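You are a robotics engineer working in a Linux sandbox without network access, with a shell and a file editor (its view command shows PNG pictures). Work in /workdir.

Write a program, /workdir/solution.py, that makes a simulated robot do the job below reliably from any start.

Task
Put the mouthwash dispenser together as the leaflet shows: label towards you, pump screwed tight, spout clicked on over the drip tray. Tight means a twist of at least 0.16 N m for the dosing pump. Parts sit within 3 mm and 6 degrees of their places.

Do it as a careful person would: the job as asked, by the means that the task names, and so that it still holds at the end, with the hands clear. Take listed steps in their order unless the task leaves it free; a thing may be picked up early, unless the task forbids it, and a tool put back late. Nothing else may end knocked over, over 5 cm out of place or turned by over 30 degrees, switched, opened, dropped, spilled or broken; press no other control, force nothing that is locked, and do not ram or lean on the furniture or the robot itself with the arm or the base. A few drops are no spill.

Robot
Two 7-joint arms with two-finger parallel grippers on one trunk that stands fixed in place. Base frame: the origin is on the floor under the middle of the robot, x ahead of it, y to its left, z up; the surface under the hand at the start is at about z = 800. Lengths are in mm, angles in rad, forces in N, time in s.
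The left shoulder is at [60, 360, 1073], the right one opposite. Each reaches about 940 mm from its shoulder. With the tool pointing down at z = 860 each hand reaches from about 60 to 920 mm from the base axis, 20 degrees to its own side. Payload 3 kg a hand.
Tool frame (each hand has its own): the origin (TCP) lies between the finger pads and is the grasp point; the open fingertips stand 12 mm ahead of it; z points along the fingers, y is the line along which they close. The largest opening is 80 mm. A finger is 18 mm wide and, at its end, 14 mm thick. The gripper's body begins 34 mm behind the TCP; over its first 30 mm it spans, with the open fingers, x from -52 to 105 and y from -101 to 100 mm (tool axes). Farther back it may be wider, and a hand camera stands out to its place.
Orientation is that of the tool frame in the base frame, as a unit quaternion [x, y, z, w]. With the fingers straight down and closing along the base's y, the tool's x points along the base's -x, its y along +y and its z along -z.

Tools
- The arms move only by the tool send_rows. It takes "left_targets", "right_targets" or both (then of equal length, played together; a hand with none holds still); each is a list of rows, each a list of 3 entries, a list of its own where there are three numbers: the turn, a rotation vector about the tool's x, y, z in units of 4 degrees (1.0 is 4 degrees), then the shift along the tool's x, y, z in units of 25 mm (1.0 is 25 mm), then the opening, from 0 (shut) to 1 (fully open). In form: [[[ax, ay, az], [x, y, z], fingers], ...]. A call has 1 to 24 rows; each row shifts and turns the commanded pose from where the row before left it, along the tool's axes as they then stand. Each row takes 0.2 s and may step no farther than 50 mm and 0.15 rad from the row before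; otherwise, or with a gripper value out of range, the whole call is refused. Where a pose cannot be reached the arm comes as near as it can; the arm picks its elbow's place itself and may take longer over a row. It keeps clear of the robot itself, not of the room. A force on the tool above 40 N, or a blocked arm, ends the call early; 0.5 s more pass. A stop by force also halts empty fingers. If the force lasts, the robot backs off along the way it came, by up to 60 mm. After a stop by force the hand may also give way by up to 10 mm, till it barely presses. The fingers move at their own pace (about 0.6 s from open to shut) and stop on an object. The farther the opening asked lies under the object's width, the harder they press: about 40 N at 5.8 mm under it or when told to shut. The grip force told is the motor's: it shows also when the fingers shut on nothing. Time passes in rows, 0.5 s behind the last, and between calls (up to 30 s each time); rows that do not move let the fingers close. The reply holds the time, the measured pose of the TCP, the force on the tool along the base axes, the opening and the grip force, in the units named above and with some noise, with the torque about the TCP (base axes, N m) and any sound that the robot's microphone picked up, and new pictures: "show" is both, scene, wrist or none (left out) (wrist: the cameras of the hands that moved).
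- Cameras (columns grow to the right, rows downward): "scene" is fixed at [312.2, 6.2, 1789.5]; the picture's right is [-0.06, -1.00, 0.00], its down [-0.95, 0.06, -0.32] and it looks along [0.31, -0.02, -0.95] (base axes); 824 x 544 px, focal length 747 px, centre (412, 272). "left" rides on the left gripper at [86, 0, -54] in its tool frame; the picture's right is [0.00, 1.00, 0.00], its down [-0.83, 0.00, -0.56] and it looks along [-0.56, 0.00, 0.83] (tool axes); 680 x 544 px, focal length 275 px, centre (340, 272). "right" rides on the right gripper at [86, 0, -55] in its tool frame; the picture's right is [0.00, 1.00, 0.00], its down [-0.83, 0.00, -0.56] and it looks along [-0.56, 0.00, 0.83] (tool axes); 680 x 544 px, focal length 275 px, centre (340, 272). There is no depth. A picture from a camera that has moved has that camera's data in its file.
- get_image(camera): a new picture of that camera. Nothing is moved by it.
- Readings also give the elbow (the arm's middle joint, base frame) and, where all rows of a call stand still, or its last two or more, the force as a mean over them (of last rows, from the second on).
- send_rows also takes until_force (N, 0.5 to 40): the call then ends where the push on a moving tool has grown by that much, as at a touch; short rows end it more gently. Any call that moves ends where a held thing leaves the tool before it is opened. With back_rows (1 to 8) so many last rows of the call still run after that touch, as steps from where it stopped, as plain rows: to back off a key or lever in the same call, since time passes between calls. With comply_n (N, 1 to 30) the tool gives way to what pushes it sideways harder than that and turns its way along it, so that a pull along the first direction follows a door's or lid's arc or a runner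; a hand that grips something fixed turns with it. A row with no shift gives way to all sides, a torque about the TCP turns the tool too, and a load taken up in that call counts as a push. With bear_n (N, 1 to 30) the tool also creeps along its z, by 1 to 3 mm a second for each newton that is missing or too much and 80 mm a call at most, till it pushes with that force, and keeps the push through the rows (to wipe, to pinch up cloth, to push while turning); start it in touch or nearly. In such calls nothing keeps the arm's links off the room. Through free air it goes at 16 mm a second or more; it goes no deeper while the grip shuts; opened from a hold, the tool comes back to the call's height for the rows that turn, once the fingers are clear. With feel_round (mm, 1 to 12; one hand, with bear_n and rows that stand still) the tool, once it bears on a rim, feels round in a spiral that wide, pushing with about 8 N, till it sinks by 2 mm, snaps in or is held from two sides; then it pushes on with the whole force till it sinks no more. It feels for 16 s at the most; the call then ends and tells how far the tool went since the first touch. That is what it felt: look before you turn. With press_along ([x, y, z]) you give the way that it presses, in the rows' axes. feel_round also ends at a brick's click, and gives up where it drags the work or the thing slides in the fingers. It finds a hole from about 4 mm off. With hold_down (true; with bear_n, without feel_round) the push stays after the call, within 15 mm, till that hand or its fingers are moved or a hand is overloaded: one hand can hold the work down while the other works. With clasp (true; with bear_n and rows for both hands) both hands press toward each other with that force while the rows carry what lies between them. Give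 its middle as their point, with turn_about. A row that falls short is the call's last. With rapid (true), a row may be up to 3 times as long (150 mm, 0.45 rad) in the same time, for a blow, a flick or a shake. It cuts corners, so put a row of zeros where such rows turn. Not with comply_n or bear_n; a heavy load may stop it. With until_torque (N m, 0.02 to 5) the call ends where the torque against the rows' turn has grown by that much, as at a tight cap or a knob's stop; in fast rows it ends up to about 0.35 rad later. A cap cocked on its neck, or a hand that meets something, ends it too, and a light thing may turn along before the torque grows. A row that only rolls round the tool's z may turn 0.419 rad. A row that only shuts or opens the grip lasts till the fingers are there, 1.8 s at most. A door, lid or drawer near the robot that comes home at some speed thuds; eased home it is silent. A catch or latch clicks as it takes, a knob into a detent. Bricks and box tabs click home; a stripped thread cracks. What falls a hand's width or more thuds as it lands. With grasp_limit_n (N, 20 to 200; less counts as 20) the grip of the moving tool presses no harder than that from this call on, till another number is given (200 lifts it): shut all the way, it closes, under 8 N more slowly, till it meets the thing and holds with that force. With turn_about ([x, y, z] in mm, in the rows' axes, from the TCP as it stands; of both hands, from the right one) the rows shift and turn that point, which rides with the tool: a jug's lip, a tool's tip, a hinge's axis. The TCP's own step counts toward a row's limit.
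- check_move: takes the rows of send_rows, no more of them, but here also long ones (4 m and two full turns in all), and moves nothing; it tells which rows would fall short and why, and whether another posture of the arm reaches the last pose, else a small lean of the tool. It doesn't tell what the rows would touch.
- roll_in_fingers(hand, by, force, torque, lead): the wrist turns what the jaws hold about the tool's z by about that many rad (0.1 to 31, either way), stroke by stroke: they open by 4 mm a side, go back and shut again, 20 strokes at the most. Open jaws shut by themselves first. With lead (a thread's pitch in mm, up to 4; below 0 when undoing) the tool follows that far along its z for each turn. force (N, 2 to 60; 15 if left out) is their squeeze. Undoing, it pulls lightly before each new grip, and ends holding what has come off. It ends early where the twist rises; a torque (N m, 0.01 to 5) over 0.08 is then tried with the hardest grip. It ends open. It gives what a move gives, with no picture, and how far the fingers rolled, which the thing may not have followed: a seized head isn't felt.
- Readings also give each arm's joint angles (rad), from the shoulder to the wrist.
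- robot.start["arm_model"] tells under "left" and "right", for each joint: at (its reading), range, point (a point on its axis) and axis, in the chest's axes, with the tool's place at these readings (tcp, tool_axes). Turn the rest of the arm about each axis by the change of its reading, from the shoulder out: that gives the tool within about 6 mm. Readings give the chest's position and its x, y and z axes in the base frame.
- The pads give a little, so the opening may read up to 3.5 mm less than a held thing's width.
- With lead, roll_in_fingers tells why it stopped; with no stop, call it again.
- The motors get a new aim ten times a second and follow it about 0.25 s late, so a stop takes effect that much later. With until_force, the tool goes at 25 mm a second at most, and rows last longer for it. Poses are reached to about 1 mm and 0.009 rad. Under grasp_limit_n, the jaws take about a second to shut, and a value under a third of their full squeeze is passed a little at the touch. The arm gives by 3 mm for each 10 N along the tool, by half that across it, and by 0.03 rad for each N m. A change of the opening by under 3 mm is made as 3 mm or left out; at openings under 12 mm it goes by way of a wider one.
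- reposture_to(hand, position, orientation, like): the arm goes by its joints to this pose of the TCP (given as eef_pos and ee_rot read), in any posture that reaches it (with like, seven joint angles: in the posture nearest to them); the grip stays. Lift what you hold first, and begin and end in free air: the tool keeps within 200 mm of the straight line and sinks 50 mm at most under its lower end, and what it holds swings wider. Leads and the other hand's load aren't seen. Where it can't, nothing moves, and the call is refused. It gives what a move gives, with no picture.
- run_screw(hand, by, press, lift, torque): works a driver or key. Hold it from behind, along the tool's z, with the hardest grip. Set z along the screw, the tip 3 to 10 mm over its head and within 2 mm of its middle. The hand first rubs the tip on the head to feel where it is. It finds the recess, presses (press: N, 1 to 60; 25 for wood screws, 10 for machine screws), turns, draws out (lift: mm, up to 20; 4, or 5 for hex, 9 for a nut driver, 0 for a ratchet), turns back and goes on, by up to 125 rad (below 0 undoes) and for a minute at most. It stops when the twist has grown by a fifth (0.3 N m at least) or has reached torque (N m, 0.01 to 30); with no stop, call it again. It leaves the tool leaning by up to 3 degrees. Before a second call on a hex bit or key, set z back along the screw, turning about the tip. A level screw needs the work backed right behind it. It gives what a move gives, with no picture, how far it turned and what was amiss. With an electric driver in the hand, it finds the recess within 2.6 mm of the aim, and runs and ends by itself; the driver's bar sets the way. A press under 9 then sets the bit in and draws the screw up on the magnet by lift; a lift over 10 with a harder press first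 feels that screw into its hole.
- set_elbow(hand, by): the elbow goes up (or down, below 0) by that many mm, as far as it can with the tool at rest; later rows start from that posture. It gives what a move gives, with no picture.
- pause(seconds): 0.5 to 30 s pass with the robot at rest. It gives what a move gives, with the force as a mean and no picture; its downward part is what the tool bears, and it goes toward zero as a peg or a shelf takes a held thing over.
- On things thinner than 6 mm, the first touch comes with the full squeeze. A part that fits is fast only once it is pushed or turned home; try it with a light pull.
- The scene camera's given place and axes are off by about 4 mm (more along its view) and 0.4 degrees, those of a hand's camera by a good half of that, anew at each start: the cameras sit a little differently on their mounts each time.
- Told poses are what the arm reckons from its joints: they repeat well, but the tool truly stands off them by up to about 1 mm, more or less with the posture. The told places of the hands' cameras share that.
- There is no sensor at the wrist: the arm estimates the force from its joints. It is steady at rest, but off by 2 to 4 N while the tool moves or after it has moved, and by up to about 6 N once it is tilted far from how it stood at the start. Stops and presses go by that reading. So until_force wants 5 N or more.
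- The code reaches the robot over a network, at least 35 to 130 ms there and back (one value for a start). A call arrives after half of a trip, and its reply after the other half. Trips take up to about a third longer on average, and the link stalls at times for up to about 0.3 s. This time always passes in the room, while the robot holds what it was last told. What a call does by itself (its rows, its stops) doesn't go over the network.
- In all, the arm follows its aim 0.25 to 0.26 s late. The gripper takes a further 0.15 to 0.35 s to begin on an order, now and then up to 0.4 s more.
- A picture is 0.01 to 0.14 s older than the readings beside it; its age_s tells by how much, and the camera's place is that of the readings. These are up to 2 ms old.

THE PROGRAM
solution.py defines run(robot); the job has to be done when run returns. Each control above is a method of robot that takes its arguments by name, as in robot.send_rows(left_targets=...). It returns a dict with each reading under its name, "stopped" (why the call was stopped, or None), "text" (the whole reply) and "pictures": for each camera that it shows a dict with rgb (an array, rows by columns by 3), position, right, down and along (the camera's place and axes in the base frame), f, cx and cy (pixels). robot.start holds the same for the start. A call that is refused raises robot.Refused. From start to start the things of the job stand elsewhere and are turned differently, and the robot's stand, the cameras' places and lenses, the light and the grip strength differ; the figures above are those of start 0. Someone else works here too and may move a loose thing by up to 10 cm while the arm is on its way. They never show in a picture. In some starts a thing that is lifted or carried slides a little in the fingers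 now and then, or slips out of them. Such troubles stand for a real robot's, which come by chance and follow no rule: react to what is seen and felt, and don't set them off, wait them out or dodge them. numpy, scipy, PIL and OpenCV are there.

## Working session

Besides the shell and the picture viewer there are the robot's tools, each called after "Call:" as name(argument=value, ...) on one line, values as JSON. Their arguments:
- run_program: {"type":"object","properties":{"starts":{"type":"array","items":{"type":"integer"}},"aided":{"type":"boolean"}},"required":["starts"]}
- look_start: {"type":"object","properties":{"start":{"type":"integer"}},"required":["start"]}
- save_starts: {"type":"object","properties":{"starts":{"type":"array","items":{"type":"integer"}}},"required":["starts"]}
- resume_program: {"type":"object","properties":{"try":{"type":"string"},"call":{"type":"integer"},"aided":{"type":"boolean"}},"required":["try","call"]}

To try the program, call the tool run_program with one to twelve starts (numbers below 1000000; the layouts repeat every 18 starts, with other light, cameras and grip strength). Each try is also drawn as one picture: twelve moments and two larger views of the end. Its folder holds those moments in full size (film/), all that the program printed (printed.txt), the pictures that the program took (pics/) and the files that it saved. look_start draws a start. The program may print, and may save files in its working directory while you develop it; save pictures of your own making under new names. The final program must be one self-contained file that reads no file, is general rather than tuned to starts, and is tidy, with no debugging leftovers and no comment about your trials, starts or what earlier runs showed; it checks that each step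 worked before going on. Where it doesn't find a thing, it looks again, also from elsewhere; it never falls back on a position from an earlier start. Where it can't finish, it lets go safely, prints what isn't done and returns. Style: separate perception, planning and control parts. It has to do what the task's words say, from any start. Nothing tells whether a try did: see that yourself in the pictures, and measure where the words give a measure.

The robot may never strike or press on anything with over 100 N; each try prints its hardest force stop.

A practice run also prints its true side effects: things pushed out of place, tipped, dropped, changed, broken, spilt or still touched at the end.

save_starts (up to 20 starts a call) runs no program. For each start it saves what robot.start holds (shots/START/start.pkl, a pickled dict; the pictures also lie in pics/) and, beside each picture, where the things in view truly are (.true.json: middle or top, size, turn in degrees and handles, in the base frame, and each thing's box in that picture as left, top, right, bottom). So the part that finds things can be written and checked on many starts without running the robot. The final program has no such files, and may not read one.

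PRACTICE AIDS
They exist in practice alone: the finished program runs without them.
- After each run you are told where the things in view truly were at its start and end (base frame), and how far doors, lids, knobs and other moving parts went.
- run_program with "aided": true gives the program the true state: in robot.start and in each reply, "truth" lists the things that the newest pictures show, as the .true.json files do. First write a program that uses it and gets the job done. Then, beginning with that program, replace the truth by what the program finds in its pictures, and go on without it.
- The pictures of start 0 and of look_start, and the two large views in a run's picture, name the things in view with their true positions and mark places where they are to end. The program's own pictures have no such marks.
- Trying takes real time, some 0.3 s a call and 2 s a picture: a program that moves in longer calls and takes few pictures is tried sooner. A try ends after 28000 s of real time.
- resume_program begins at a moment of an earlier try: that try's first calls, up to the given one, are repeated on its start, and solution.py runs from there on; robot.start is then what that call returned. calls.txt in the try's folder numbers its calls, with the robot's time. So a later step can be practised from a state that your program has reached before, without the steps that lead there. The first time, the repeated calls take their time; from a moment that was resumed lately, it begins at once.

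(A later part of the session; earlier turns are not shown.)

```bash
cd /workdir; ls; wc src/*.py; cat src/a_geometry.py src/b_things.py
```

```text
dev
dump.py
pics
runs
shots
solution.py
src
start0
v
  235  1260 10000 src/a_geometry.py
  144  1064  7705 src/b_things.py
  358  2269 18610 src/c_vision.py
  277  1835 14769 src/d_scene.py
  299  2056 15646 src/e_planning.py
  131   591  5680 src/f_control.py
  375  1810 17164 src/g_task.py
 1819 10885 89574 total
"""Assembles the mouthwash dispenser: tray, grate, bottle, pump and spout, in the leaflet's order.

Lengths are in mm, angles in rad, poses are 4x4 matrices in the base frame unless named otherwise.
"""
import copy
import itertools
from dataclasses import dataclass, field

import cv2
import numpy as np
from scipy.spatial.transform import Rotation

# ======================================================================================
# Geometry
# ======================================================================================

X, Y, Z = np.eye(3)
DEG = np.pi / 180


def unit(v):
    v = np.asarray(v, float)
    return v / np.maximum(np.linalg.norm(v, axis=-1, keepdims=True), 1e-12)


def turn(vector):
    return cv2.Rodrigues(np.asarray(vector, float))[0]


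def turn_vector(rot):
    return Rotation.from_matrix(rot).as_rotvec()


def turn_between(a, b):
    """The smallest rotation that takes direction a to direction b."""
    axis = np.cross(a, b)
    if np.linalg.norm(axis) < 1e-9:
        axis = np.cross(a, X if abs(a[0]) < 0.9 else Y)
    return turn(unit(axis) * angle_between(a, b))


def angle_between(a, b):
    return np.arccos(np.clip(np.dot(unit(a), unit(b)), -1, 1))


def wrap(angle, period=2 * np.pi):
    return (angle + period / 2) % period - period / 2


def pose(position=(0, 0, 0), rot=None):
    out = np.eye(4)
    out[:3, 3] = position
    if rot is not None:
        out[:3, :3] = rot
    return out


def upright(position, yaw=0.0):
    return pose(position, turn(Z * yaw))


def inverse(T):
    return pose(-T[:3, :3].T @ T[:3, 3], T[:3, :3].T)


def carry(T, points):
    return np.asarray(points, float) @ T[:3, :3].T + T[:3, 3]


def shifted(T, by):
    return pose(T[:3, 3] + by, T[:3, :3])


def nudged(T, step, pivot=(0, 0, 0)):
    """T shifted by step[:3] and turned by step[3:] about its own point `pivot`."""
    centre = carry(T, pivot)
    rot = turn(step[3:6])
    return pose(centre + step[:3] + rot @ (T[:3, 3] - centre), rot @ T[:3, :3])


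def blend(A, B, share):
    rot = A[:3, :3] @ turn(share * turn_vector(A[:3, :3].T @ B[:3, :3]))
    return pose(A[:3, 3] + share * (B[:3, 3] - A[:3, 3]), rot)


def apart(A, B):
    """Distance and angle between two poses."""
    cosine = (np.trace(A[:3, :3].T @ B[:3, :3]) - 1) / 2
    return np.linalg.norm(A[:3, 3] - B[:3, 3]), np.arccos(np.clip(cosine, -1, 1))


def yaw_of(T):
    return np.arctan2(T[1, 0] - T[0, 1], T[0, 0] + T[1, 1])


def tilt_of(T):
    return angle_between(T[:3, 2], Z)


def ring(half_x, half_y, z, radius=0.0, centre=(0, 0), steps=0):
    """A level rectangle, anticlockwise, each corner rounded in `steps` facets."""
    points = []
    for k, (sx, sy) in enumerate(((1, 1), (-1, 1), (-1, -1), (1, -1))):
        for a in (k + np.linspace(0, 1, steps + 1)) * np.pi / 2:
            points.append((centre[0] + sx * (half_x - radius) + radius * np.cos(a),
                           centre[1] + sy * (half_y - radius) + radius * np.sin(a), z))
    return np.array(points)


def tower(profile, centre=(0, 0), steps=0):
    """A stack of square rings from (half width, height, corner radius) triples."""
    return np.array([ring(half, half, z, radius, centre, steps) for half, z, radius in profile])


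def pillow(half_x, half_y, low, high, fillet, centre=(0, 0)):
    """A box with rounded edges."""
    slopes = np.linspace(0, np.pi / 2, 4)
    levels = [(low + fillet, a - np.pi / 2) for a in slopes] + [(high - fillet, a) for a in slopes]
    return np.array([ring(half_x - fillet * (1 - np.cos(a)), half_y - fillet * (1 - np.cos(a)),
                          z + fillet * np.sin(a), fillet * np.cos(a) + 0.01, centre, 3) for z, a in levels])


def block(low, high):
    half, centre = np.subtract(high, low) / 2, np.add(high, low) / 2
    return np.array([ring(half[0], half[1], z, centre=centre) for z in (low[2], high[2])])


def lathe(profile, centre=(0, 0), facets=24):
    a = np.arange(facets) * 2 * np.pi / facets
    return np.array([np.c_[centre[0] + r * np.cos(a), centre[1] + r * np.sin(a), np.full(facets, z)]
                     for r, z in profile])


class Shape:
    """A surface made of stacks of rings and drawn lines: its triangles, and points along edges that may show."""

    def __init__(self, stacks, lines=(), pitch=2.0):
        triangles, edges = [np.zeros((0, 3, 3))], [np.zeros((0, 4, 3))]
        for rings in stacks:
            lids = [np.broadcast_to(r.mean(0), r.shape)[None] for r in (rings[0], rings[-1])]
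            rings = np.concatenate([lids[0], rings, lids[1]])
            after = np.roll(rings, -1, 1)
            a, b, c, d = rings[:-1], after[:-1], after[1:], rings[1:]
            normal = unit(np.cross(c - a, d - b))
            triangles += [np.stack(t, 2).reshape(-1, 3, 3) for t in ((a, b, c), (a, c, d))]
            edges.append(np.stack([a[1:], b[1:], normal[:-1], normal[1:]], 2).reshape(-1, 4, 3))
            edges.append(np.stack([a, d, np.roll(normal, 1, 1), normal], 2).reshape(-1, 4, 3))
        triangles, edges = np.concatenate(triangles), np.concatenate(edges)
        area = np.cross(triangles[:, 1] - triangles[:, 0], triangles[:, 2] - triangles[:, 0])
        self.triangles = triangles[np.linalg.norm(area, axis=1) > 1e-3]
        bend = np.sum(edges[:, 2] * edges[:, 3], 1)
        whole = np.linalg.norm(edges[:, 2:], axis=2).min(1) > 0.5
        keep = whole & (bend < 0.9999) & (np.linalg.norm(edges[:, 1] - edges[:, 0], axis=1) > 0.05)
        drawn = np.array([(p, q, n, n) for p, q, n in lines], float).reshape(-1, 4, 3)
        edges = np.concatenate([edges[keep], drawn])
        crease = np.r_[bend[keep] < np.cos(40 * DEG), np.ones(len(drawn), bool)]
        length = np.linalg.norm(edges[:, 1] - edges[:, 0], axis=1)
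        count = np.maximum(1, np.round(length / pitch)).astype(int)
        edge = np.repeat(np.arange(len(edges)), count)
        share = (np.arange(len(edge)) - (np.cumsum(count) - count)[edge] + 0.5) / count[edge]
        self.points = edges[edge, 0] + share[:, None] * (edges[edge, 1] - edges[edge, 0])
        self.tangents = unit(edges[edge, 1] - edges[edge, 0])
        self.normals = edges[edge, 2:]
        self.crease = crease[edge]
        self.lengths = (length / count)[edge]
        self.corners = np.unique(edges[:, :2].reshape(-1, 3).round(3), axis=0)
        self.middle = (self.corners.min(0) + self.corners.max(0)) / 2
        self.radius = np.linalg.norm(self.corners - self.middle, axis=1).max()

    def hides(self, eye, points, slack=0.4):
        """Which of the points lie behind this shape as seen from the eye (all in its frame)."""
        rays = points - eye
        reach = np.linalg.norm(rays, axis=1)
        off_axis = np.linalg.norm(np.cross(rays, self.middle - eye), axis=1) / reach
        near = np.flatnonzero(off_axis < self.radius)
        corners = self.triangles - eye
        spans = np.cross(corners[:, [1, 2, 0]], corners[:, [2, 0, 1]])
        volume = np.sum(spans[:, 0] * corners[:, 0], 1)
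        facing = volume < -1e-6
        spans = (spans[facing] / volume[facing, None, None]).astype(np.float32)
        a, b, c = (spans[:, k] @ rays[near].T.astype(np.float32) for k in range(3))
        inside = (np.minimum(np.minimum(a, b), c) > -1e-6) & (a + b + c > 1 + slack / reach[near])
        hidden = np.zeros(len(points), bool)
        hidden[near] = inside.any(0)
        return hidden

    def showing(self, eye):
        """Indices of the edge points that are outline or crease from the eye, and not hidden."""
        facing = np.einsum("nkj,nj->nk", self.normals, eye - self.points) > 0
        index = np.flatnonzero((facing[:, 0] != facing[:, 1]) | (self.crease & facing.any(1)))
        return index[~self.hides(eye, self.points[index])]


class Boxes:
    """Solid boxes for keeping clear; the arrays may have leading axes for many poses."""

    def __init__(self, centres, axes, halves):
        self.centres, self.axes, self.halves = centres, axes, halves

    @classmethod
    def spanning(cls, *spans):
        low, high = np.array(spans, float).transpose(1, 0, 2)
        return cls((low + high) / 2, np.tile(np.eye(3), (len(low), 1, 1)), (high - low) / 2)

    @classmethod
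    def cylinder(cls, radius, low, high, centre=(0, 0)):
        half = (radius, radius * np.tan(np.pi / 8), (high - low) / 2)
        axes = np.array([turn(Z * k * np.pi / 4) for k in range(4)])
        return cls(np.tile((*centre, (low + high) / 2), (4, 1)), axes, np.tile(half, (4, 1)))

    def __add__(self, other):
        return Boxes(np.concatenate([self.centres, other.centres], -2),
                     np.concatenate([self.axes, other.axes], -3), np.concatenate([self.halves, other.halves]))

    def at(self, T):
        rot = T[..., None, :3, :3]
        return Boxes((rot @ self.centres[..., None])[..., 0] + T[..., None, :3, 3], rot @ self.axes, self.halves)

    def gap(self, fixed, enough=25.0):
        """For each pose, a lower bound of the distance to the fixed boxes, `enough` at the most."""
        centres = self.centres.reshape(-1, len(self.halves), 3)
        axes = self.axes.reshape(-1, len(self.halves), 3, 3)
        extent = (np.abs(axes) @ self.halves[..., None])[..., 0]
        fixed_extent = (np.abs(fixed.axes) @ fixed.halves[..., None])[..., 0]
        between = np.abs(centres[:, :, None] - fixed.centres) - extent[:, :, None] - fixed_extent
        n, i, j = np.nonzero(between.max(-1) < enough)
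        own, other = axes[n, i].transpose(0, 2, 1), fixed.axes[j].transpose(0, 2, 1)
        crossed = unit(np.cross(own[:, :, None], other[:, None]).reshape(-1, 9, 3))
        ways = np.concatenate([own, other, crossed], 1)
        split = (np.abs(ways @ (fixed.centres[j] - centres[n, i])[..., None])
                 - np.abs(ways @ axes[n, i]) @ self.halves[i, :, None]
                 - np.abs(ways @ fixed.axes[j]) @ fixed.halves[j, :, None])
        gaps = np.full(len(centres), enough)
        np.minimum.at(gaps, n, split.max(axis=(1, 2), initial=-np.inf))
        return gaps


# ======================================================================================
# The things of the job, each in its own frame with z up as it stands in the dispenser
# ======================================================================================

@dataclass(eq=False)
class Kind:
    name: str
    shape: Shape
    boxes: Boxes
    colour: str = "pale"                                  # teal, green, slate or pale
    rests: list = field(default_factory=lambda: [np.eye(3)])  # how it can lie, the usual way first
    symmetry: int = 1                                     # like positions about z; 0 if it is round
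    lookalikes: list = field(default_factory=list)        # own poses that a fit may be taken in by
    slots: list = field(default_factory=list)             # openings that show from above


def socket(centre_y, inner, top):
    return tower([(inner + 4.1, 14, 0), (inner + 4.1, top, 0), (inner + 2, top, 0),
                  (inner, top - 2, 0), (inner, 14.01, 0)], (0, centre_y))


def walls(inner, outer, low, high, centre_y=0):
    spans = [((-outer, inner, low), (outer, outer, high)), ((-outer, -outer, low), (outer, -inner, high)),
             ((inner, -outer, low), (outer, outer, high)), ((-outer, -outer, low), (-inner, outer, high))]
    return Boxes.spanning(*spans).at(pose((0, centre_y, 0)))


def tipped(axis, degrees):
    return turn(axis * degrees * DEG)


BOARD_HALF, BOARD_TOP = np.array([135, 290]), 9
RAILS = [((-100, y - 3.8, BOARD_TOP), (-40, y + 3.8, 16)) for y in (-185, -155)]
HOLDER_AT, PEG_AT = (48.5, -229), (80, -60.5)
HOLDER = Shape([lathe([(13, BOARD_TOP), (13, 115), (9.3, 115), (9.3, 20)], HOLDER_AT, 12)], pitch=4)
BOARD = Kind(
    "board",
    Shape([pillow(*BOARD_HALF, 0, BOARD_TOP, 1.5), *(block(*rail) for rail in RAILS),
           lathe([(13, BOARD_TOP), (13, 115), (9.3, 115), (9.3, 20)], HOLDER_AT),
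           lathe([(7.8, BOARD_TOP), (7.8, 14), (3.6, 14), (3.6, 23)], PEG_AT, 12)], pitch=6),
    Boxes.spanning(((-135, -290, 0), (135, 290, BOARD_TOP)), *RAILS)
    + Boxes.cylinder(14, 0, 115, HOLDER_AT) + Boxes.cylinder(8, 0, 23, PEG_AT), colour="slate")

# Round the board: the table, the leaflet on its easel, the wall, and the zones where other things are kept.
LEAFLET_FOOT, LEAFLET_HALF = 146, 212
SURROUNDINGS = (
    Boxes.spanning(((-500, -900, -50), (400, 900, 0)), ((335, -900, 0), (400, 900, 900)),
                   ((140, 245, 0), (400, 420, 150)), ((-5, 420, 0), (160, 900, 100)),
                   ((160, 420, 0), (400, 900, 275)), ((210, -375, 0), (400, -245, 118)),
                   ((135, -900, 0), (400, -380, 72)))
    + Boxes.spanning(((0, -LEAFLET_HALF, 0), (200, LEAFLET_HALF, 330))).at(pose((LEAFLET_FOOT, 0, 0), tipped(Y, 35))))

STAND = Kind(
    "stand",
    Shape([pillow(42, 78, 0, 14, 3.5), socket(36, 26.7, 42), socket(-36, 28.7, 20)], pitch=4),
    Boxes.spanning(((-42, -78, 0), (42, 78, 14))) + walls(26.7, 30.8, 14, 42, 36) + walls(28.7, 32.8, 14, 20, -36))

POSTS = [(np.minimum(a, b), np.maximum(a, b)) for a, b in
         (((24.8 * x, 24.8 * y, 4), (18.2 * x, 18.2 * y, 15)) for x in (1, -1) for y in (1, -1))]
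TRAY = Kind(
    "tray",
    Shape([tower([(26.9, 0, 0.1), (27.9, 1, 1), (27.9, 21, 1), (27.6, 21.7, 0.7), (26.9, 22, 0.1),
                  (25.3, 22, 0.01), (24.8, 21.5, 0.01), (24.8, 4, 0.01)], steps=2),
           *(block(*post) for post in POSTS)]),
    Boxes.spanning(((-28, -28, 0), (28, 28, 4)), *POSTS) + walls(24.8, 28, 0, 22),
    colour="teal", symmetry=4, rests=[np.eye(3), tipped(Y, 180), tipped(Y, 90)])

SLOTS = [np.array([(-17.8, y - 1.1, 2.8), (15.8, y - 1.1, 2.8), (15.8, y + 1.1, 2.8), (-17.8, y + 1.1, 2.8)])
         for y in range(-18, 19, 6)]
PLATE, TAB = ((-24.4, -24.4, 0), (24.4, 24.4, 2.8)), ((19.6, -12, 2.8), (22.2, 12, 22))
GRATE = Kind(
    "grate",
    Shape([block(*PLATE), block(*TAB)], [(slot[k - 1], slot[k], Z) for slot in SLOTS for k in range(4)]),
    Boxes.spanning(PLATE, TAB),
    rests=[np.eye(3), tipped(Y, 156.5)], slots=SLOTS,
    lookalikes=[pose((0, 6, 0)), pose((0, -6, 0)), upright((-2, 0, 0), np.pi)])

LABEL = np.array([(-26, y, z) for y in np.linspace(-13, 13, 5) for z in np.linspace(48, 72, 5)])
BOTTLE = Kind(
    "bottle",
    Shape([tower([(22.6, 0, 4.5), (25.6, 3, 7.5), (25.6, 83.7, 7.5), (24.5, 87.2, 10.6), (12.1, 97.5, 10.2)], steps=4),
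           lathe([(13.8, 92), (13.8, 112.4), (12.8, 113.4), (10, 113.4), (10, 97.6)])], pitch=3),
    Boxes.spanning(((-26, -26, 0), (26, 26, 88)), ((-19, -19, 88), (19, 19, 94))) + Boxes.cylinder(13.8, 94, 113),
    colour="green", symmetry=4, rests=[np.eye(3), tipped(Y, 90)])

PUMP = Kind(
    "pump",
    Shape([lathe([(2.6, 0), (2.6, 53.5), (8.1, 65.5), (8.1, 102), (15.2, 102), (15.2, 88), (17.7, 88),
                  (17.7, 105), (7, 105), (7, 114), (4, 114), (4, 124)], facets=20)]),
    Boxes.spanning(((-2.6, -2.6, 0), (2.6, 2.6, 54)), ((-7, -7, 54), (7, 7, 114)), ((-4, -4, 114), (4, 4, 124)))
    + Boxes.cylinder(17.5, 88, 105),
    symmetry=0, rests=[tipped(Y, 80.3), tipped(Y, 87), tipped(Y, 74)])

SPOUT = Kind(
    "spout",
    Shape([lathe([(8, 0), (8, 11), (15, 11), (15, 20.5), (13.5, 22)]), pillow(30, 5.1, 14, 20, 1.2, (40, 0)),
           lathe([(2.6, 7), (2.6, 14.1)], (65, 0), 8)]),
    Boxes.spanning(((-7, -7, 0), (7, 7, 11)), ((12, -5, 14), (70, 5, 20)), ((62, -3, 7), (68, 3, 14)))
    + Boxes.cylinder(15, 11, 22),
    colour="teal", rests=[tipped(Y, 7), tipped(Y, 181), tipped(X, 58), tipped(X, -58)],
    lookalikes=[nudged(np.eye(4), (0, 0, 0, *(axis * 8 * DEG)), (0, 0, 17)) for axis in (X, -X, Y, -Y)])

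PARTS = [TRAY, GRATE, BOTTLE, PUMP, SPOUT]

# Each part's seat: what it sits on, and its place in the frame of that.
SEATS = {TRAY: (STAND, (0, -36, 14)), GRATE: (TRAY, (0, 0, 15)), BOTTLE: (STAND, (0, 36, 14)),
         PUMP: (BOTTLE, (0, 0, 11)), SPOUT: (PUMP, (0, 0, 114))}
THREAD_PITCH, THREAD_LENGTH = 3.0, 6.0

# The hand, in the tool frame. A finger is given as it stands when the hand is shut.
FULL_OPENING = 80.0
FINGER = Shape([np.array([ring(half, (outer - inner) / 2, z, centre=(0, (outer + inner) / 2)) for half, inner, outer, z
                          in ((12, 6, 29, -36), (10.5, 4, 17, -10), (10, -0.8, 16, -8), (10, -0.8, 15, 13))])])
PAD_OUTLINE = np.array([[(9.45, 2.5, 8.95), (9.45, 9, 8.95)], [(9.45, 9, 8.95), (9.45, 9, -5.85)],
                        [(9.45, 8, -5.85), (-7.6, 8, -5.85)], [(-7.6, 8, -5.85), (-7.6, 1, -5.85)]])
PALM = Shape([block((-19, -104, -100), (19, 104, -33))], pitch=50)
FINGER_BOXES = Boxes.spanning(((-9, 0, -9), (9, 14.5, 12)), ((-10, 4, -20), (10, 21, -9)),
                              ((-11, 8, -34), (11, 27, -20)))
HAND_BOXES = Boxes.spanning(((-23, -103, -64), (23, 102, -34)), ((-32, -105, -150), (32, 102, -64)),
                            ((-52, -17, -84), (-23, 17, -44)), ((74, -17, -82), (108, 17, -44)),
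                            ((23, -8, -108), (80, 8, -66)), ((-46, -46, -260), (46, 46, -100)))


def finger_poses(opening):
    return [upright((0, opening / 2, 0)), upright((0, -opening / 2, 0), np.pi)]


def pads(opening):
    """The edges of the two dark finger pads that a hand's camera sees."""
    return Shape([], [(*(line + Y * opening / 2) * (1, side, 1), X) for line in PAD_OUTLINE for side in (1, -1)], 0.7)


def finger_boxes(opening):
    one, other = finger_poses(opening)
    return FINGER_BOXES.at(one) + FINGER_BOXES.at(other)


def resting(kind, rot, place, floor):
    """The pose of a thing so turned, with its middle over the place and its lowest point on the floor."""
    position = np.r_[place[:2], 0] - rot @ kind.shape.middle
    position[2] = floor - (kind.shape.corners @ rot[2]).min()
    return pose(position, rot)
```

```bash
cd /workdir; cat src/c_vision.py
```

```text
# ======================================================================================
# Perception: fitting known shapes to the pictures of the hand cameras
# ======================================================================================

class Lens:
    """Where a hand's camera sits in the tool frame: as told, and as found by calibration."""

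    def __init__(self, told):
        self.told = self.mount = told
        self.quality = 0.0

    def calibrate(self, view, opening):
        """Finds the mount from where the finger pads show in a view, unless an earlier view showed them better."""
        view, shape = copy.copy(view), pads(opening)
        view.covers, view.lens = [], Lens(self.told)
        guesses = search(shape, [view.tool], lattice((9, 8, 9), 0.8, view.tool[:3, :3]), [view], (), 0.5, 3, 2.0)
        for T in guesses:
            T = fit(shape, T, [view], (3, 3, 3, 1e-4, 1e-4, 1e-4))
            quality = view.edge_agreement(view.edges(shape, T))
            if quality > max(self.quality, 0.4):
                self.mount, self.quality = inverse(T) @ view.tool @ self.told, quality


def camera_pose(picture):
    u, _, vt = np.linalg.svd(np.array([picture["right"], picture["down"], picture["along"]], float).T)
    return pose(picture["position"], u @ vt)


def soft(value, low, high):
    return np.clip((value - low) / (high - low), 0, 1)


class View:
    """A hand camera's picture, with the tool pose and the opening at which it was taken."""

    def __init__(self, picture, tcp, opening, lens):
        self.lens, self.focal = lens, float(picture["f"])
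        self.centre = np.array([picture["cx"], picture["cy"]]) - 0.5
        self.tool = pose(tcp, camera_pose(picture)[:3, :3] @ lens.told[:3, :3].T)
        self.covers = [(PALM, self.tool)] + [(FINGER, self.tool @ T) for T in finger_poses(opening)]
        self.rgb = np.asarray(picture["rgb"])[..., :3]
        self.size = np.array(self.rgb.shape[1::-1])
        level = np.log(cv2.GaussianBlur(self.rgb.astype(np.float32), (0, 0), 0.7) + 20)
        self.features = np.dstack([level.mean(2), level[..., 0] - level[..., 1], level[..., 2] - level[..., 1]])
        steps = np.linalg.norm(self.features[::4, 2:] - self.features[::4, :-2], axis=2) / 2
        self.faint = 0.012 + 1.5 * float(np.median(steps))

    @property
    def camera(self):
        return self.tool @ self.lens.mount

    def project(self, points):
        """Pixels and depths of points in the base frame."""
        local = carry(inverse(self.camera), points)
        depth = local[..., 2]
        return local[..., :2] / np.maximum(depth, 1)[..., None] * self.focal + self.centre, depth

    def sees(self, points, covers=()):
        pixels, depth = self.project(points)
        seen = (depth > 20) & (pixels > 3).all(1) & (pixels < self.size - 4).all(1)
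        for shape, T in [*self.covers, *covers]:
            local = inverse(T)
            seen[seen] = ~shape.hides(carry(local, self.camera[:3, 3]), carry(local, points[seen]))
        return seen

    def colour_map(self, colour):
        """How much each pixel looks like a teal, green, slate or pale thing."""
        light, red, blue = cv2.split(self.features)
        if colour == "teal":
            return soft(-red - 0.7 * blue, 0.0, 0.12) * soft(blue - red / 4, -0.02, 0.06)
        if colour == "green":
            return soft(-red - 0.7 * blue, 0.0, 0.12) * soft(red / 4 - blue, -0.2, -0.1)
        if colour == "slate":
            return soft(blue - red, 0.0, 0.28)
        return light - (red + blue) / 3 + np.minimum(np.minimum(red, blue), 0)

    def edges(self, shape, T, covers=()):
        """The edge points of a shape that this view should show."""
        index = shape.showing(carry(inverse(T), self.camera[:3, 3]))
        points = carry(T, shape.points[index])
        seen = self.sees(points, covers)
        index, points = index[seen], points[seen]
        pixels = self.project(points)[0]
        along = (self.project(points + 0.1 * shape.tangents[index] @ T[:3, :3].T)[0] - pixels) * 10
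        spans = shape.lengths[index]
        return Edges(points, pixels, unit(along) @ np.array([[0, 1], [-1, 0]]),
                     np.linalg.norm(along, axis=1) * spans, spans)

    def match(self, edges, spread):
        """Offset to the likeliest picture edge across each model edge, and that edge's strength from 0 to 1."""
        if not len(edges.points):
            return np.zeros(0), np.zeros(0)
        reach = np.ceil(2 * spread + 2)
        offsets = np.arange(-reach, reach + 0.1, 0.5)
        line = edges.pixels[:, None] + offsets[:, None] * edges.normals[:, None]
        along = edges.normals[:, None, ::-1] * (1.5, -1.5)
        left, middle, right = (cv2.remap(self.features, (line + k * along).astype(np.float32), None, cv2.INTER_CUBIC,
                                         borderMode=cv2.BORDER_REPLICATE) for k in (-1, 0, 1))
        profile = (left + middle + right) / 3
        slope = np.linalg.norm(profile[:, 2:] - profile[:, :-2], axis=2)
        askew = np.linalg.norm(right - left, axis=2)[:, 2:-2] / 3
        before, peak, after, offsets = slope[:, :-2], slope[:, 1:-1], slope[:, 2:], offsets[2:-2]
        strength = peak ** 2 / (peak ** 2 + self.faint ** 2 + 4 * askew ** 2) * ((peak >= before) & (peak > after))
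        rows = np.arange(len(peak))
        best = np.argmax(strength * np.sqrt(peak) * np.exp(-offsets ** 2 / (2 * spread ** 2)), axis=1)
        before, peak, after = before[rows, best], peak[rows, best], after[rows, best]
        fine = 0.5 * (before - after) / np.minimum(before - 2 * peak + after, -1e-9)
        return offsets[best] + 0.5 * np.clip(fine, -0.5, 0.5), strength[rows, best]

    def edge_agreement(self, edges):
        """How much of the model edges' length lies on picture edges, from 0 to 1."""
        miss, strength = self.match(edges, 1.0)
        return np.sum(edges.lengths * strength * np.exp(-(miss / 1.3) ** 2)) / max(edges.lengths.sum(), 1)

    def colour_agreement(self, kind, T, covers):
        """Overlap between a coloured thing's silhouette and the pixels of its colour, from 0 to 1."""
        triangles, depth = self.project(carry(T, kind.shape.triangles))
        low = np.clip(triangles.min(axis=(0, 1)) - 8, 0, self.size - 1).astype(int)
        high = np.clip(triangles.max(axis=(0, 1)) + 8, low + 1, self.size).astype(int)
        silhouette = np.zeros((high - low)[::-1], np.uint8)
        for corners in np.round((triangles[depth.min(1) > 10] - low) * 8).astype(np.int32):
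            cv2.fillConvexPoly(silhouette, corners, 1, shift=3)
        near = cv2.dilate(silhouette, np.ones((13, 13), np.uint8))
        rows, columns = (k[::3] for k in np.nonzero(near))
        rays = np.c_[(np.c_[columns, rows] + low - self.centre) / self.focal, np.ones(len(rows))]
        seen = self.sees(carry(self.camera, rays * self.project(carry(T, kind.shape.middle))[1]), covers)
        inside = silhouette[rows, columns][seen]
        found = self.colour_map(kind.colour)[rows + low[1], columns + low[0]][seen]
        return np.sum(inside * found) / max(np.sum(np.maximum(inside, found)), 1)


@dataclass
class Edges:
    points: np.ndarray
    pixels: np.ndarray
    normals: np.ndarray
    lengths: np.ndarray   # how much of an edge each point stands for: in pixels,
    spans: np.ndarray     # and in mm


def pixel_rates(view, edges):
    """How fast each edge point moves across its edge in the picture as it moves in the base frame."""
    local = carry(inverse(view.camera), edges.points)
    slant = -np.sum(edges.normals * local[:, :2], 1) / local[:, 2]
    return np.c_[edges.normals, slant] * (view.focal / local[:, 2:]) @ view.camera[:3, :3].T


def edge_equations(view, shape, T, covers, spread):
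    """For each edge point: its miss in pixels, its weight, and how the shape's shift and turn would change the miss;
    then the same for a turn of the camera about the TCP."""
    edges = view.edges(shape, T, covers)
    miss, strength = view.match(edges, spread)
    shift = pixel_rates(view, edges)
    own = np.c_[shift, np.cross(edges.points - carry(T, shape.middle), shift)]
    camera = np.cross(shift, edges.points - view.tool[:3, 3]) @ view.tool[:3, :3]
    return miss, 0.3 * strength * np.minimum(edges.lengths / 4, 1), own, camera


def robust_step(rates, misses, weights, stiffness, moved, spread):
    """The step that best removes the misses, heeding wild ones little and the way moved so far as a spring."""
    step = np.zeros(len(moved))
    for _ in range(5):
        trusted = rates.T * (weights / (1 + ((misses - rates @ step) / (0.7 * spread)) ** 2) ** 2)
        step = np.linalg.solve(trusted @ rates + stiffness, trusted @ misses - stiffness @ moved)
    return step


def fit(shape, T, views, leeway, covers=(), axes=np.eye(3), spreads=(3, 2, 1.5, 1, 1)):
    """Moves a shape till its edges lie on the pictures' edges; the leeway (mm, rad) is given in these axes."""
    both = np.kron(np.eye(2), axes)
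    stiffness, moved = both @ np.diag(np.asarray(leeway, float) ** -2) @ both.T, np.zeros(6)
    for spread in spreads:
        misses, weights, rates, _ = map(np.concatenate, zip(*(edge_equations(view, shape, T, covers, spread)
                                                              for view in views)))
        step = robust_step(rates, misses, weights, stiffness, moved, spread)
        moved += step
        T = nudged(T, step, shape.middle)
    return T


def fit_with_lenses(shapes, poses, views, leeway):
    """Like `fit`, for several shapes at once, and turning each camera about its TCP as well."""
    lenses, poses = list(dict.fromkeys(view.lens for view in views)), list(poses)
    stiffness = np.diag(np.r_[np.tile(leeway, len(shapes)), np.full(3 * len(lenses), 0.005)] ** -2.0)
    moved = np.zeros(len(stiffness))
    for spread in (3, 2, 2, 1.5, 1.5, 1, 1, 1):
        equations = []
        for (shape, T), view in itertools.product(zip(shapes, poses), views):
            miss, weight, own, camera = edge_equations(view, shape, T, (), spread)
            equations.append((np.hstack([own * (other is shape) for other in shapes]
                                        + [camera * (lens is view.lens) for lens in lenses]), miss, weight))
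        step = robust_step(*map(np.concatenate, zip(*equations)), stiffness, moved, spread)
        moved += step
        poses = [nudged(T, step[6 * k:6 * k + 6], shape.middle) for k, (shape, T) in enumerate(zip(shapes, poses))]
        for lens, vector in zip(lenses, step[6 * len(shapes):].reshape(-1, 3)):
            lens.mount = pose(rot=turn(vector)) @ lens.mount
    return poses


def agreement(kind, T, views, covers=()):
    """How well the pictures bear out a pose, from 0 to 1; None if they would show too little of the thing."""
    scores, weights = [], []
    for view in views:
        edges = view.edges(kind.shape, T, covers)
        if edges.lengths.sum() < 60:
            continue
        score = view.edge_agreement(edges)
        if kind.colour in ("teal", "green"):
            score = np.sqrt(score * view.colour_agreement(kind, T, covers))
        scores.append(score)
        weights.append(edges.lengths.sum())
    return np.average(scores, weights=weights) if scores else None


class EdgeMap:
    """Edge strength by direction round a point of the room, at about one pixel for each `grain` mm."""

    DIRECTIONS = 8

    def __init__(self, view, centre, radius, grain):
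        pixel, depth = view.project(centre)
        native = view.focal / max(depth, 40)
        self.view, self.scale = view, min(1.0, 1 / (native * grain))
        self.low = np.clip(pixel - 2 * radius * native, 0, view.size - 40).astype(int)
        high = np.clip(pixel + 2 * radius * native, self.low + 40, view.size).astype(int)
        patch = cv2.resize(view.features[self.low[1]:high[1], self.low[0]:high[0]], None,
                           fx=self.scale, fy=self.scale, interpolation=cv2.INTER_AREA)
        gx, gy = (cv2.Sobel(patch, -1, k, 1 - k, scale=1 / 8) for k in (1, 0))
        xx, yy, xy = np.sum(gx * gx, 2), np.sum(gy * gy, 2), np.sum(gx * gy, 2)
        energy = xx + yy + 1e-9
        strength = energy / (energy + (2 * view.faint) ** 2)
        maps = []
        for angle in np.arange(self.DIRECTIONS) * 2 * np.pi / self.DIRECTIONS:
            aligned = np.maximum(((xx - yy) * np.cos(angle) + 2 * xy * np.sin(angle)) / energy, 0)
            response = (strength * aligned ** 2).astype(np.float32)
            maps.append(np.pad(0.6 * cv2.dilate(response, None) + 0.4 * response, 1))
        self.maps = np.array(maps)

    def score(self, edges, shifts):
        """For each shift of the edges: the edge length found in the picture, and the length looked for."""
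        every = slice(None, None, len(edges.points) // 150 + 1)
        pixels = self.view.project(edges.points[every] + shifts[:, None])[0]
        cells = np.clip((pixels - self.low + 0.5) * self.scale + 1, 0, np.array(self.maps.shape[:0:-1]) - 1).astype(int)
        slant = np.arctan2(edges.normals[every, 1], edges.normals[every, 0])
        direction = np.round(slant / np.pi * self.DIRECTIONS).astype(int) % self.DIRECTIONS
        return self.maps[direction, cells[..., 1], cells[..., 0]] @ edges.lengths[every], edges.lengths[every].sum()


def search(shape, poses, shifts, views, covers=(), grain=1.0, count=3, distinct=10.0):
    """Of all the poses under all the shifts, the few distinct ones whose edges the pictures show best."""
    centre = np.mean([carry(T, shape.middle) for T in poses], axis=0)
    maps = [EdgeMap(view, centre, shape.radius + np.abs(shifts).max(), grain) for view in views]
    scores = []
    for T in poses:
        found, sought = zip(*(m.score(m.view.edges(shape, T, covers), shifts) for m in maps))
        scores.append(np.sum(found, axis=0) / (np.sum(sought) + 20))
    scores, best = np.array(scores), []
    for flat in np.argsort(-scores, axis=None)[:400]:
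        k, j = np.unravel_index(flat, scores.shape)
        T = shifted(poses[k], shifts[j])
        if all(np.abs(carry(T, shape.corners) - carry(other, shape.corners)).max() > distinct for other in best):
            best.append(T)
        if len(best) == count:
            break
    return best


def lattice(reaches, step, axes=np.eye(3)):
    """Shifts one step apart, out to these reaches along the axes."""
    return np.array(list(itertools.product(*(np.arange(-(r // step), r // step + 1) for r in reaches)))) * step @ axes.T


def best_fit(kind, guesses, views, leeway, covers=(), axes=np.eye(3)):
    """Fits each guess, then the best one's lookalikes; gives the best pose and its agreement."""
    def settle(T):
        T = fit(kind.shape, T, views, leeway, covers, axes)
        return T, agreement(kind, T, views, covers) or 0.0

    best = max(map(settle, guesses), key=lambda result: result[1])
    for _ in range(2 if kind.lookalikes else 0):
        rival = max((settle(best[0] @ T) for T in kind.lookalikes), key=lambda result: result[1])
        if rival[1] <= best[1] + 0.005:
            break
        best = rival
    return best


def refit(kind, expected, view, snug, free, covers, axes=np.eye(3)):
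    """A pose close to the expected one and its agreement, unless a pose farther off fits the view clearly better."""
    T = fit(kind.shape, expected, [view], snug, covers, axes)
    score = agreement(kind, T, [view], covers) or 0.0
    guesses = search(kind.shape, [expected], lattice(free[:3], 1.0, axes), [view], covers, 0.5, 3, 2.0)
    rival = best_fit(kind, [expected, *guesses], [view], free, covers, axes)
    margin = max(0.06, 60 / (view.edges(kind.shape, T, covers).lengths.sum() + 1))
    return rival if rival[1] > score + margin else (T, score)


def footprint(kind, cell):
    """A thing as it usually lies, seen from straight above: 1 on it, 0 round it and in its slots."""
    half = int((kind.shape.radius + 14) / cell)
    image = np.zeros((2 * half + 1,) * 2, np.float32)
    for polygons, value in ((kind.shape.triangles, 1), (kind.slots, 0)):
        for corners in polygons:
            flat = (corners - kind.shape.middle) @ kind.rests[0][:2].T / cell + half
            cv2.fillConvexPoly(image, np.round(flat * 16).astype(np.int32), value, shift=4)
    return image


def contrast(image, reach):
    return image - cv2.GaussianBlur(image, (0, 0), reach)


def blob_filter(image, margin):
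    """A filter that is positive on a footprint and negative round it."""
    around = cv2.dilate(image, cv2.getStructuringElement(cv2.MORPH_ELLIPSE, (2 * margin + 1,) * 2)) - image
    return image / image.sum() - around / around.sum()


def level_grid(centre, half, cell, height):
    xs, ys = (np.arange(c - h, c + h, cell) for c, h in zip(centre, half))
    return np.stack([*np.meshgrid(xs, ys), np.full((len(ys), len(xs)), height)], -1)


def from_above(view, colour, ground, known=()):
    """A view's colour map laid onto a level grid, and how well the view shows each cell past the known shapes."""
    pixels, depth = view.project(ground)
    pixels = pixels.astype(np.float32)
    free = np.ones(view.rgb.shape[:2], np.float32)
    for shape, T in [*view.covers, *known]:
        corners, distance = view.project(carry(T, shape.corners))
        if distance.max() > 5:
            cv2.fillConvexPoly(free, cv2.convexHull(np.clip(corners, -9999, 9999).astype(np.int32)), 0)
    seen = cv2.remap(cv2.erode(free, np.ones((5, 5))), pixels, None, cv2.INTER_NEAREST) * (depth > 20)
    flat = cv2.remap(view.colour_map(colour), pixels, None, cv2.INTER_LINEAR, borderMode=cv2.BORDER_REPLICATE)
    return flat, (seen * np.minimum(1, 300 / np.maximum(depth, 1)) ** 2).astype(np.float32)


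def likeness(flat, kernel, yaws):
    """For each cell of a map from above: how well the filter fits there, and at which yaw."""
    hub = ((len(kernel) - 1) / 2,) * 2
    best, best_yaw = np.zeros_like(flat), np.zeros_like(flat)
    for yaw in yaws:
        turned = cv2.warpAffine(kernel, cv2.getRotationMatrix2D(hub, -yaw / DEG, 1), kernel.shape)
        response = cv2.filter2D(flat, -1, turned - turned.mean(), borderType=cv2.BORDER_REPLICATE)
        best_yaw[response > best] = yaw
        best = np.maximum(best, response)
    return best, best_yaw


def peaks(response, ground, count):
    """The cells of the highest separate peaks."""
    response, found = response.copy(), []
    while len(found) < count and response.max() > 0.01:
        found.append(np.unravel_index(np.argmax(response), response.shape))
        response[np.linalg.norm(ground - ground[found[-1]], axis=2) < 35] = 0
    return found
```

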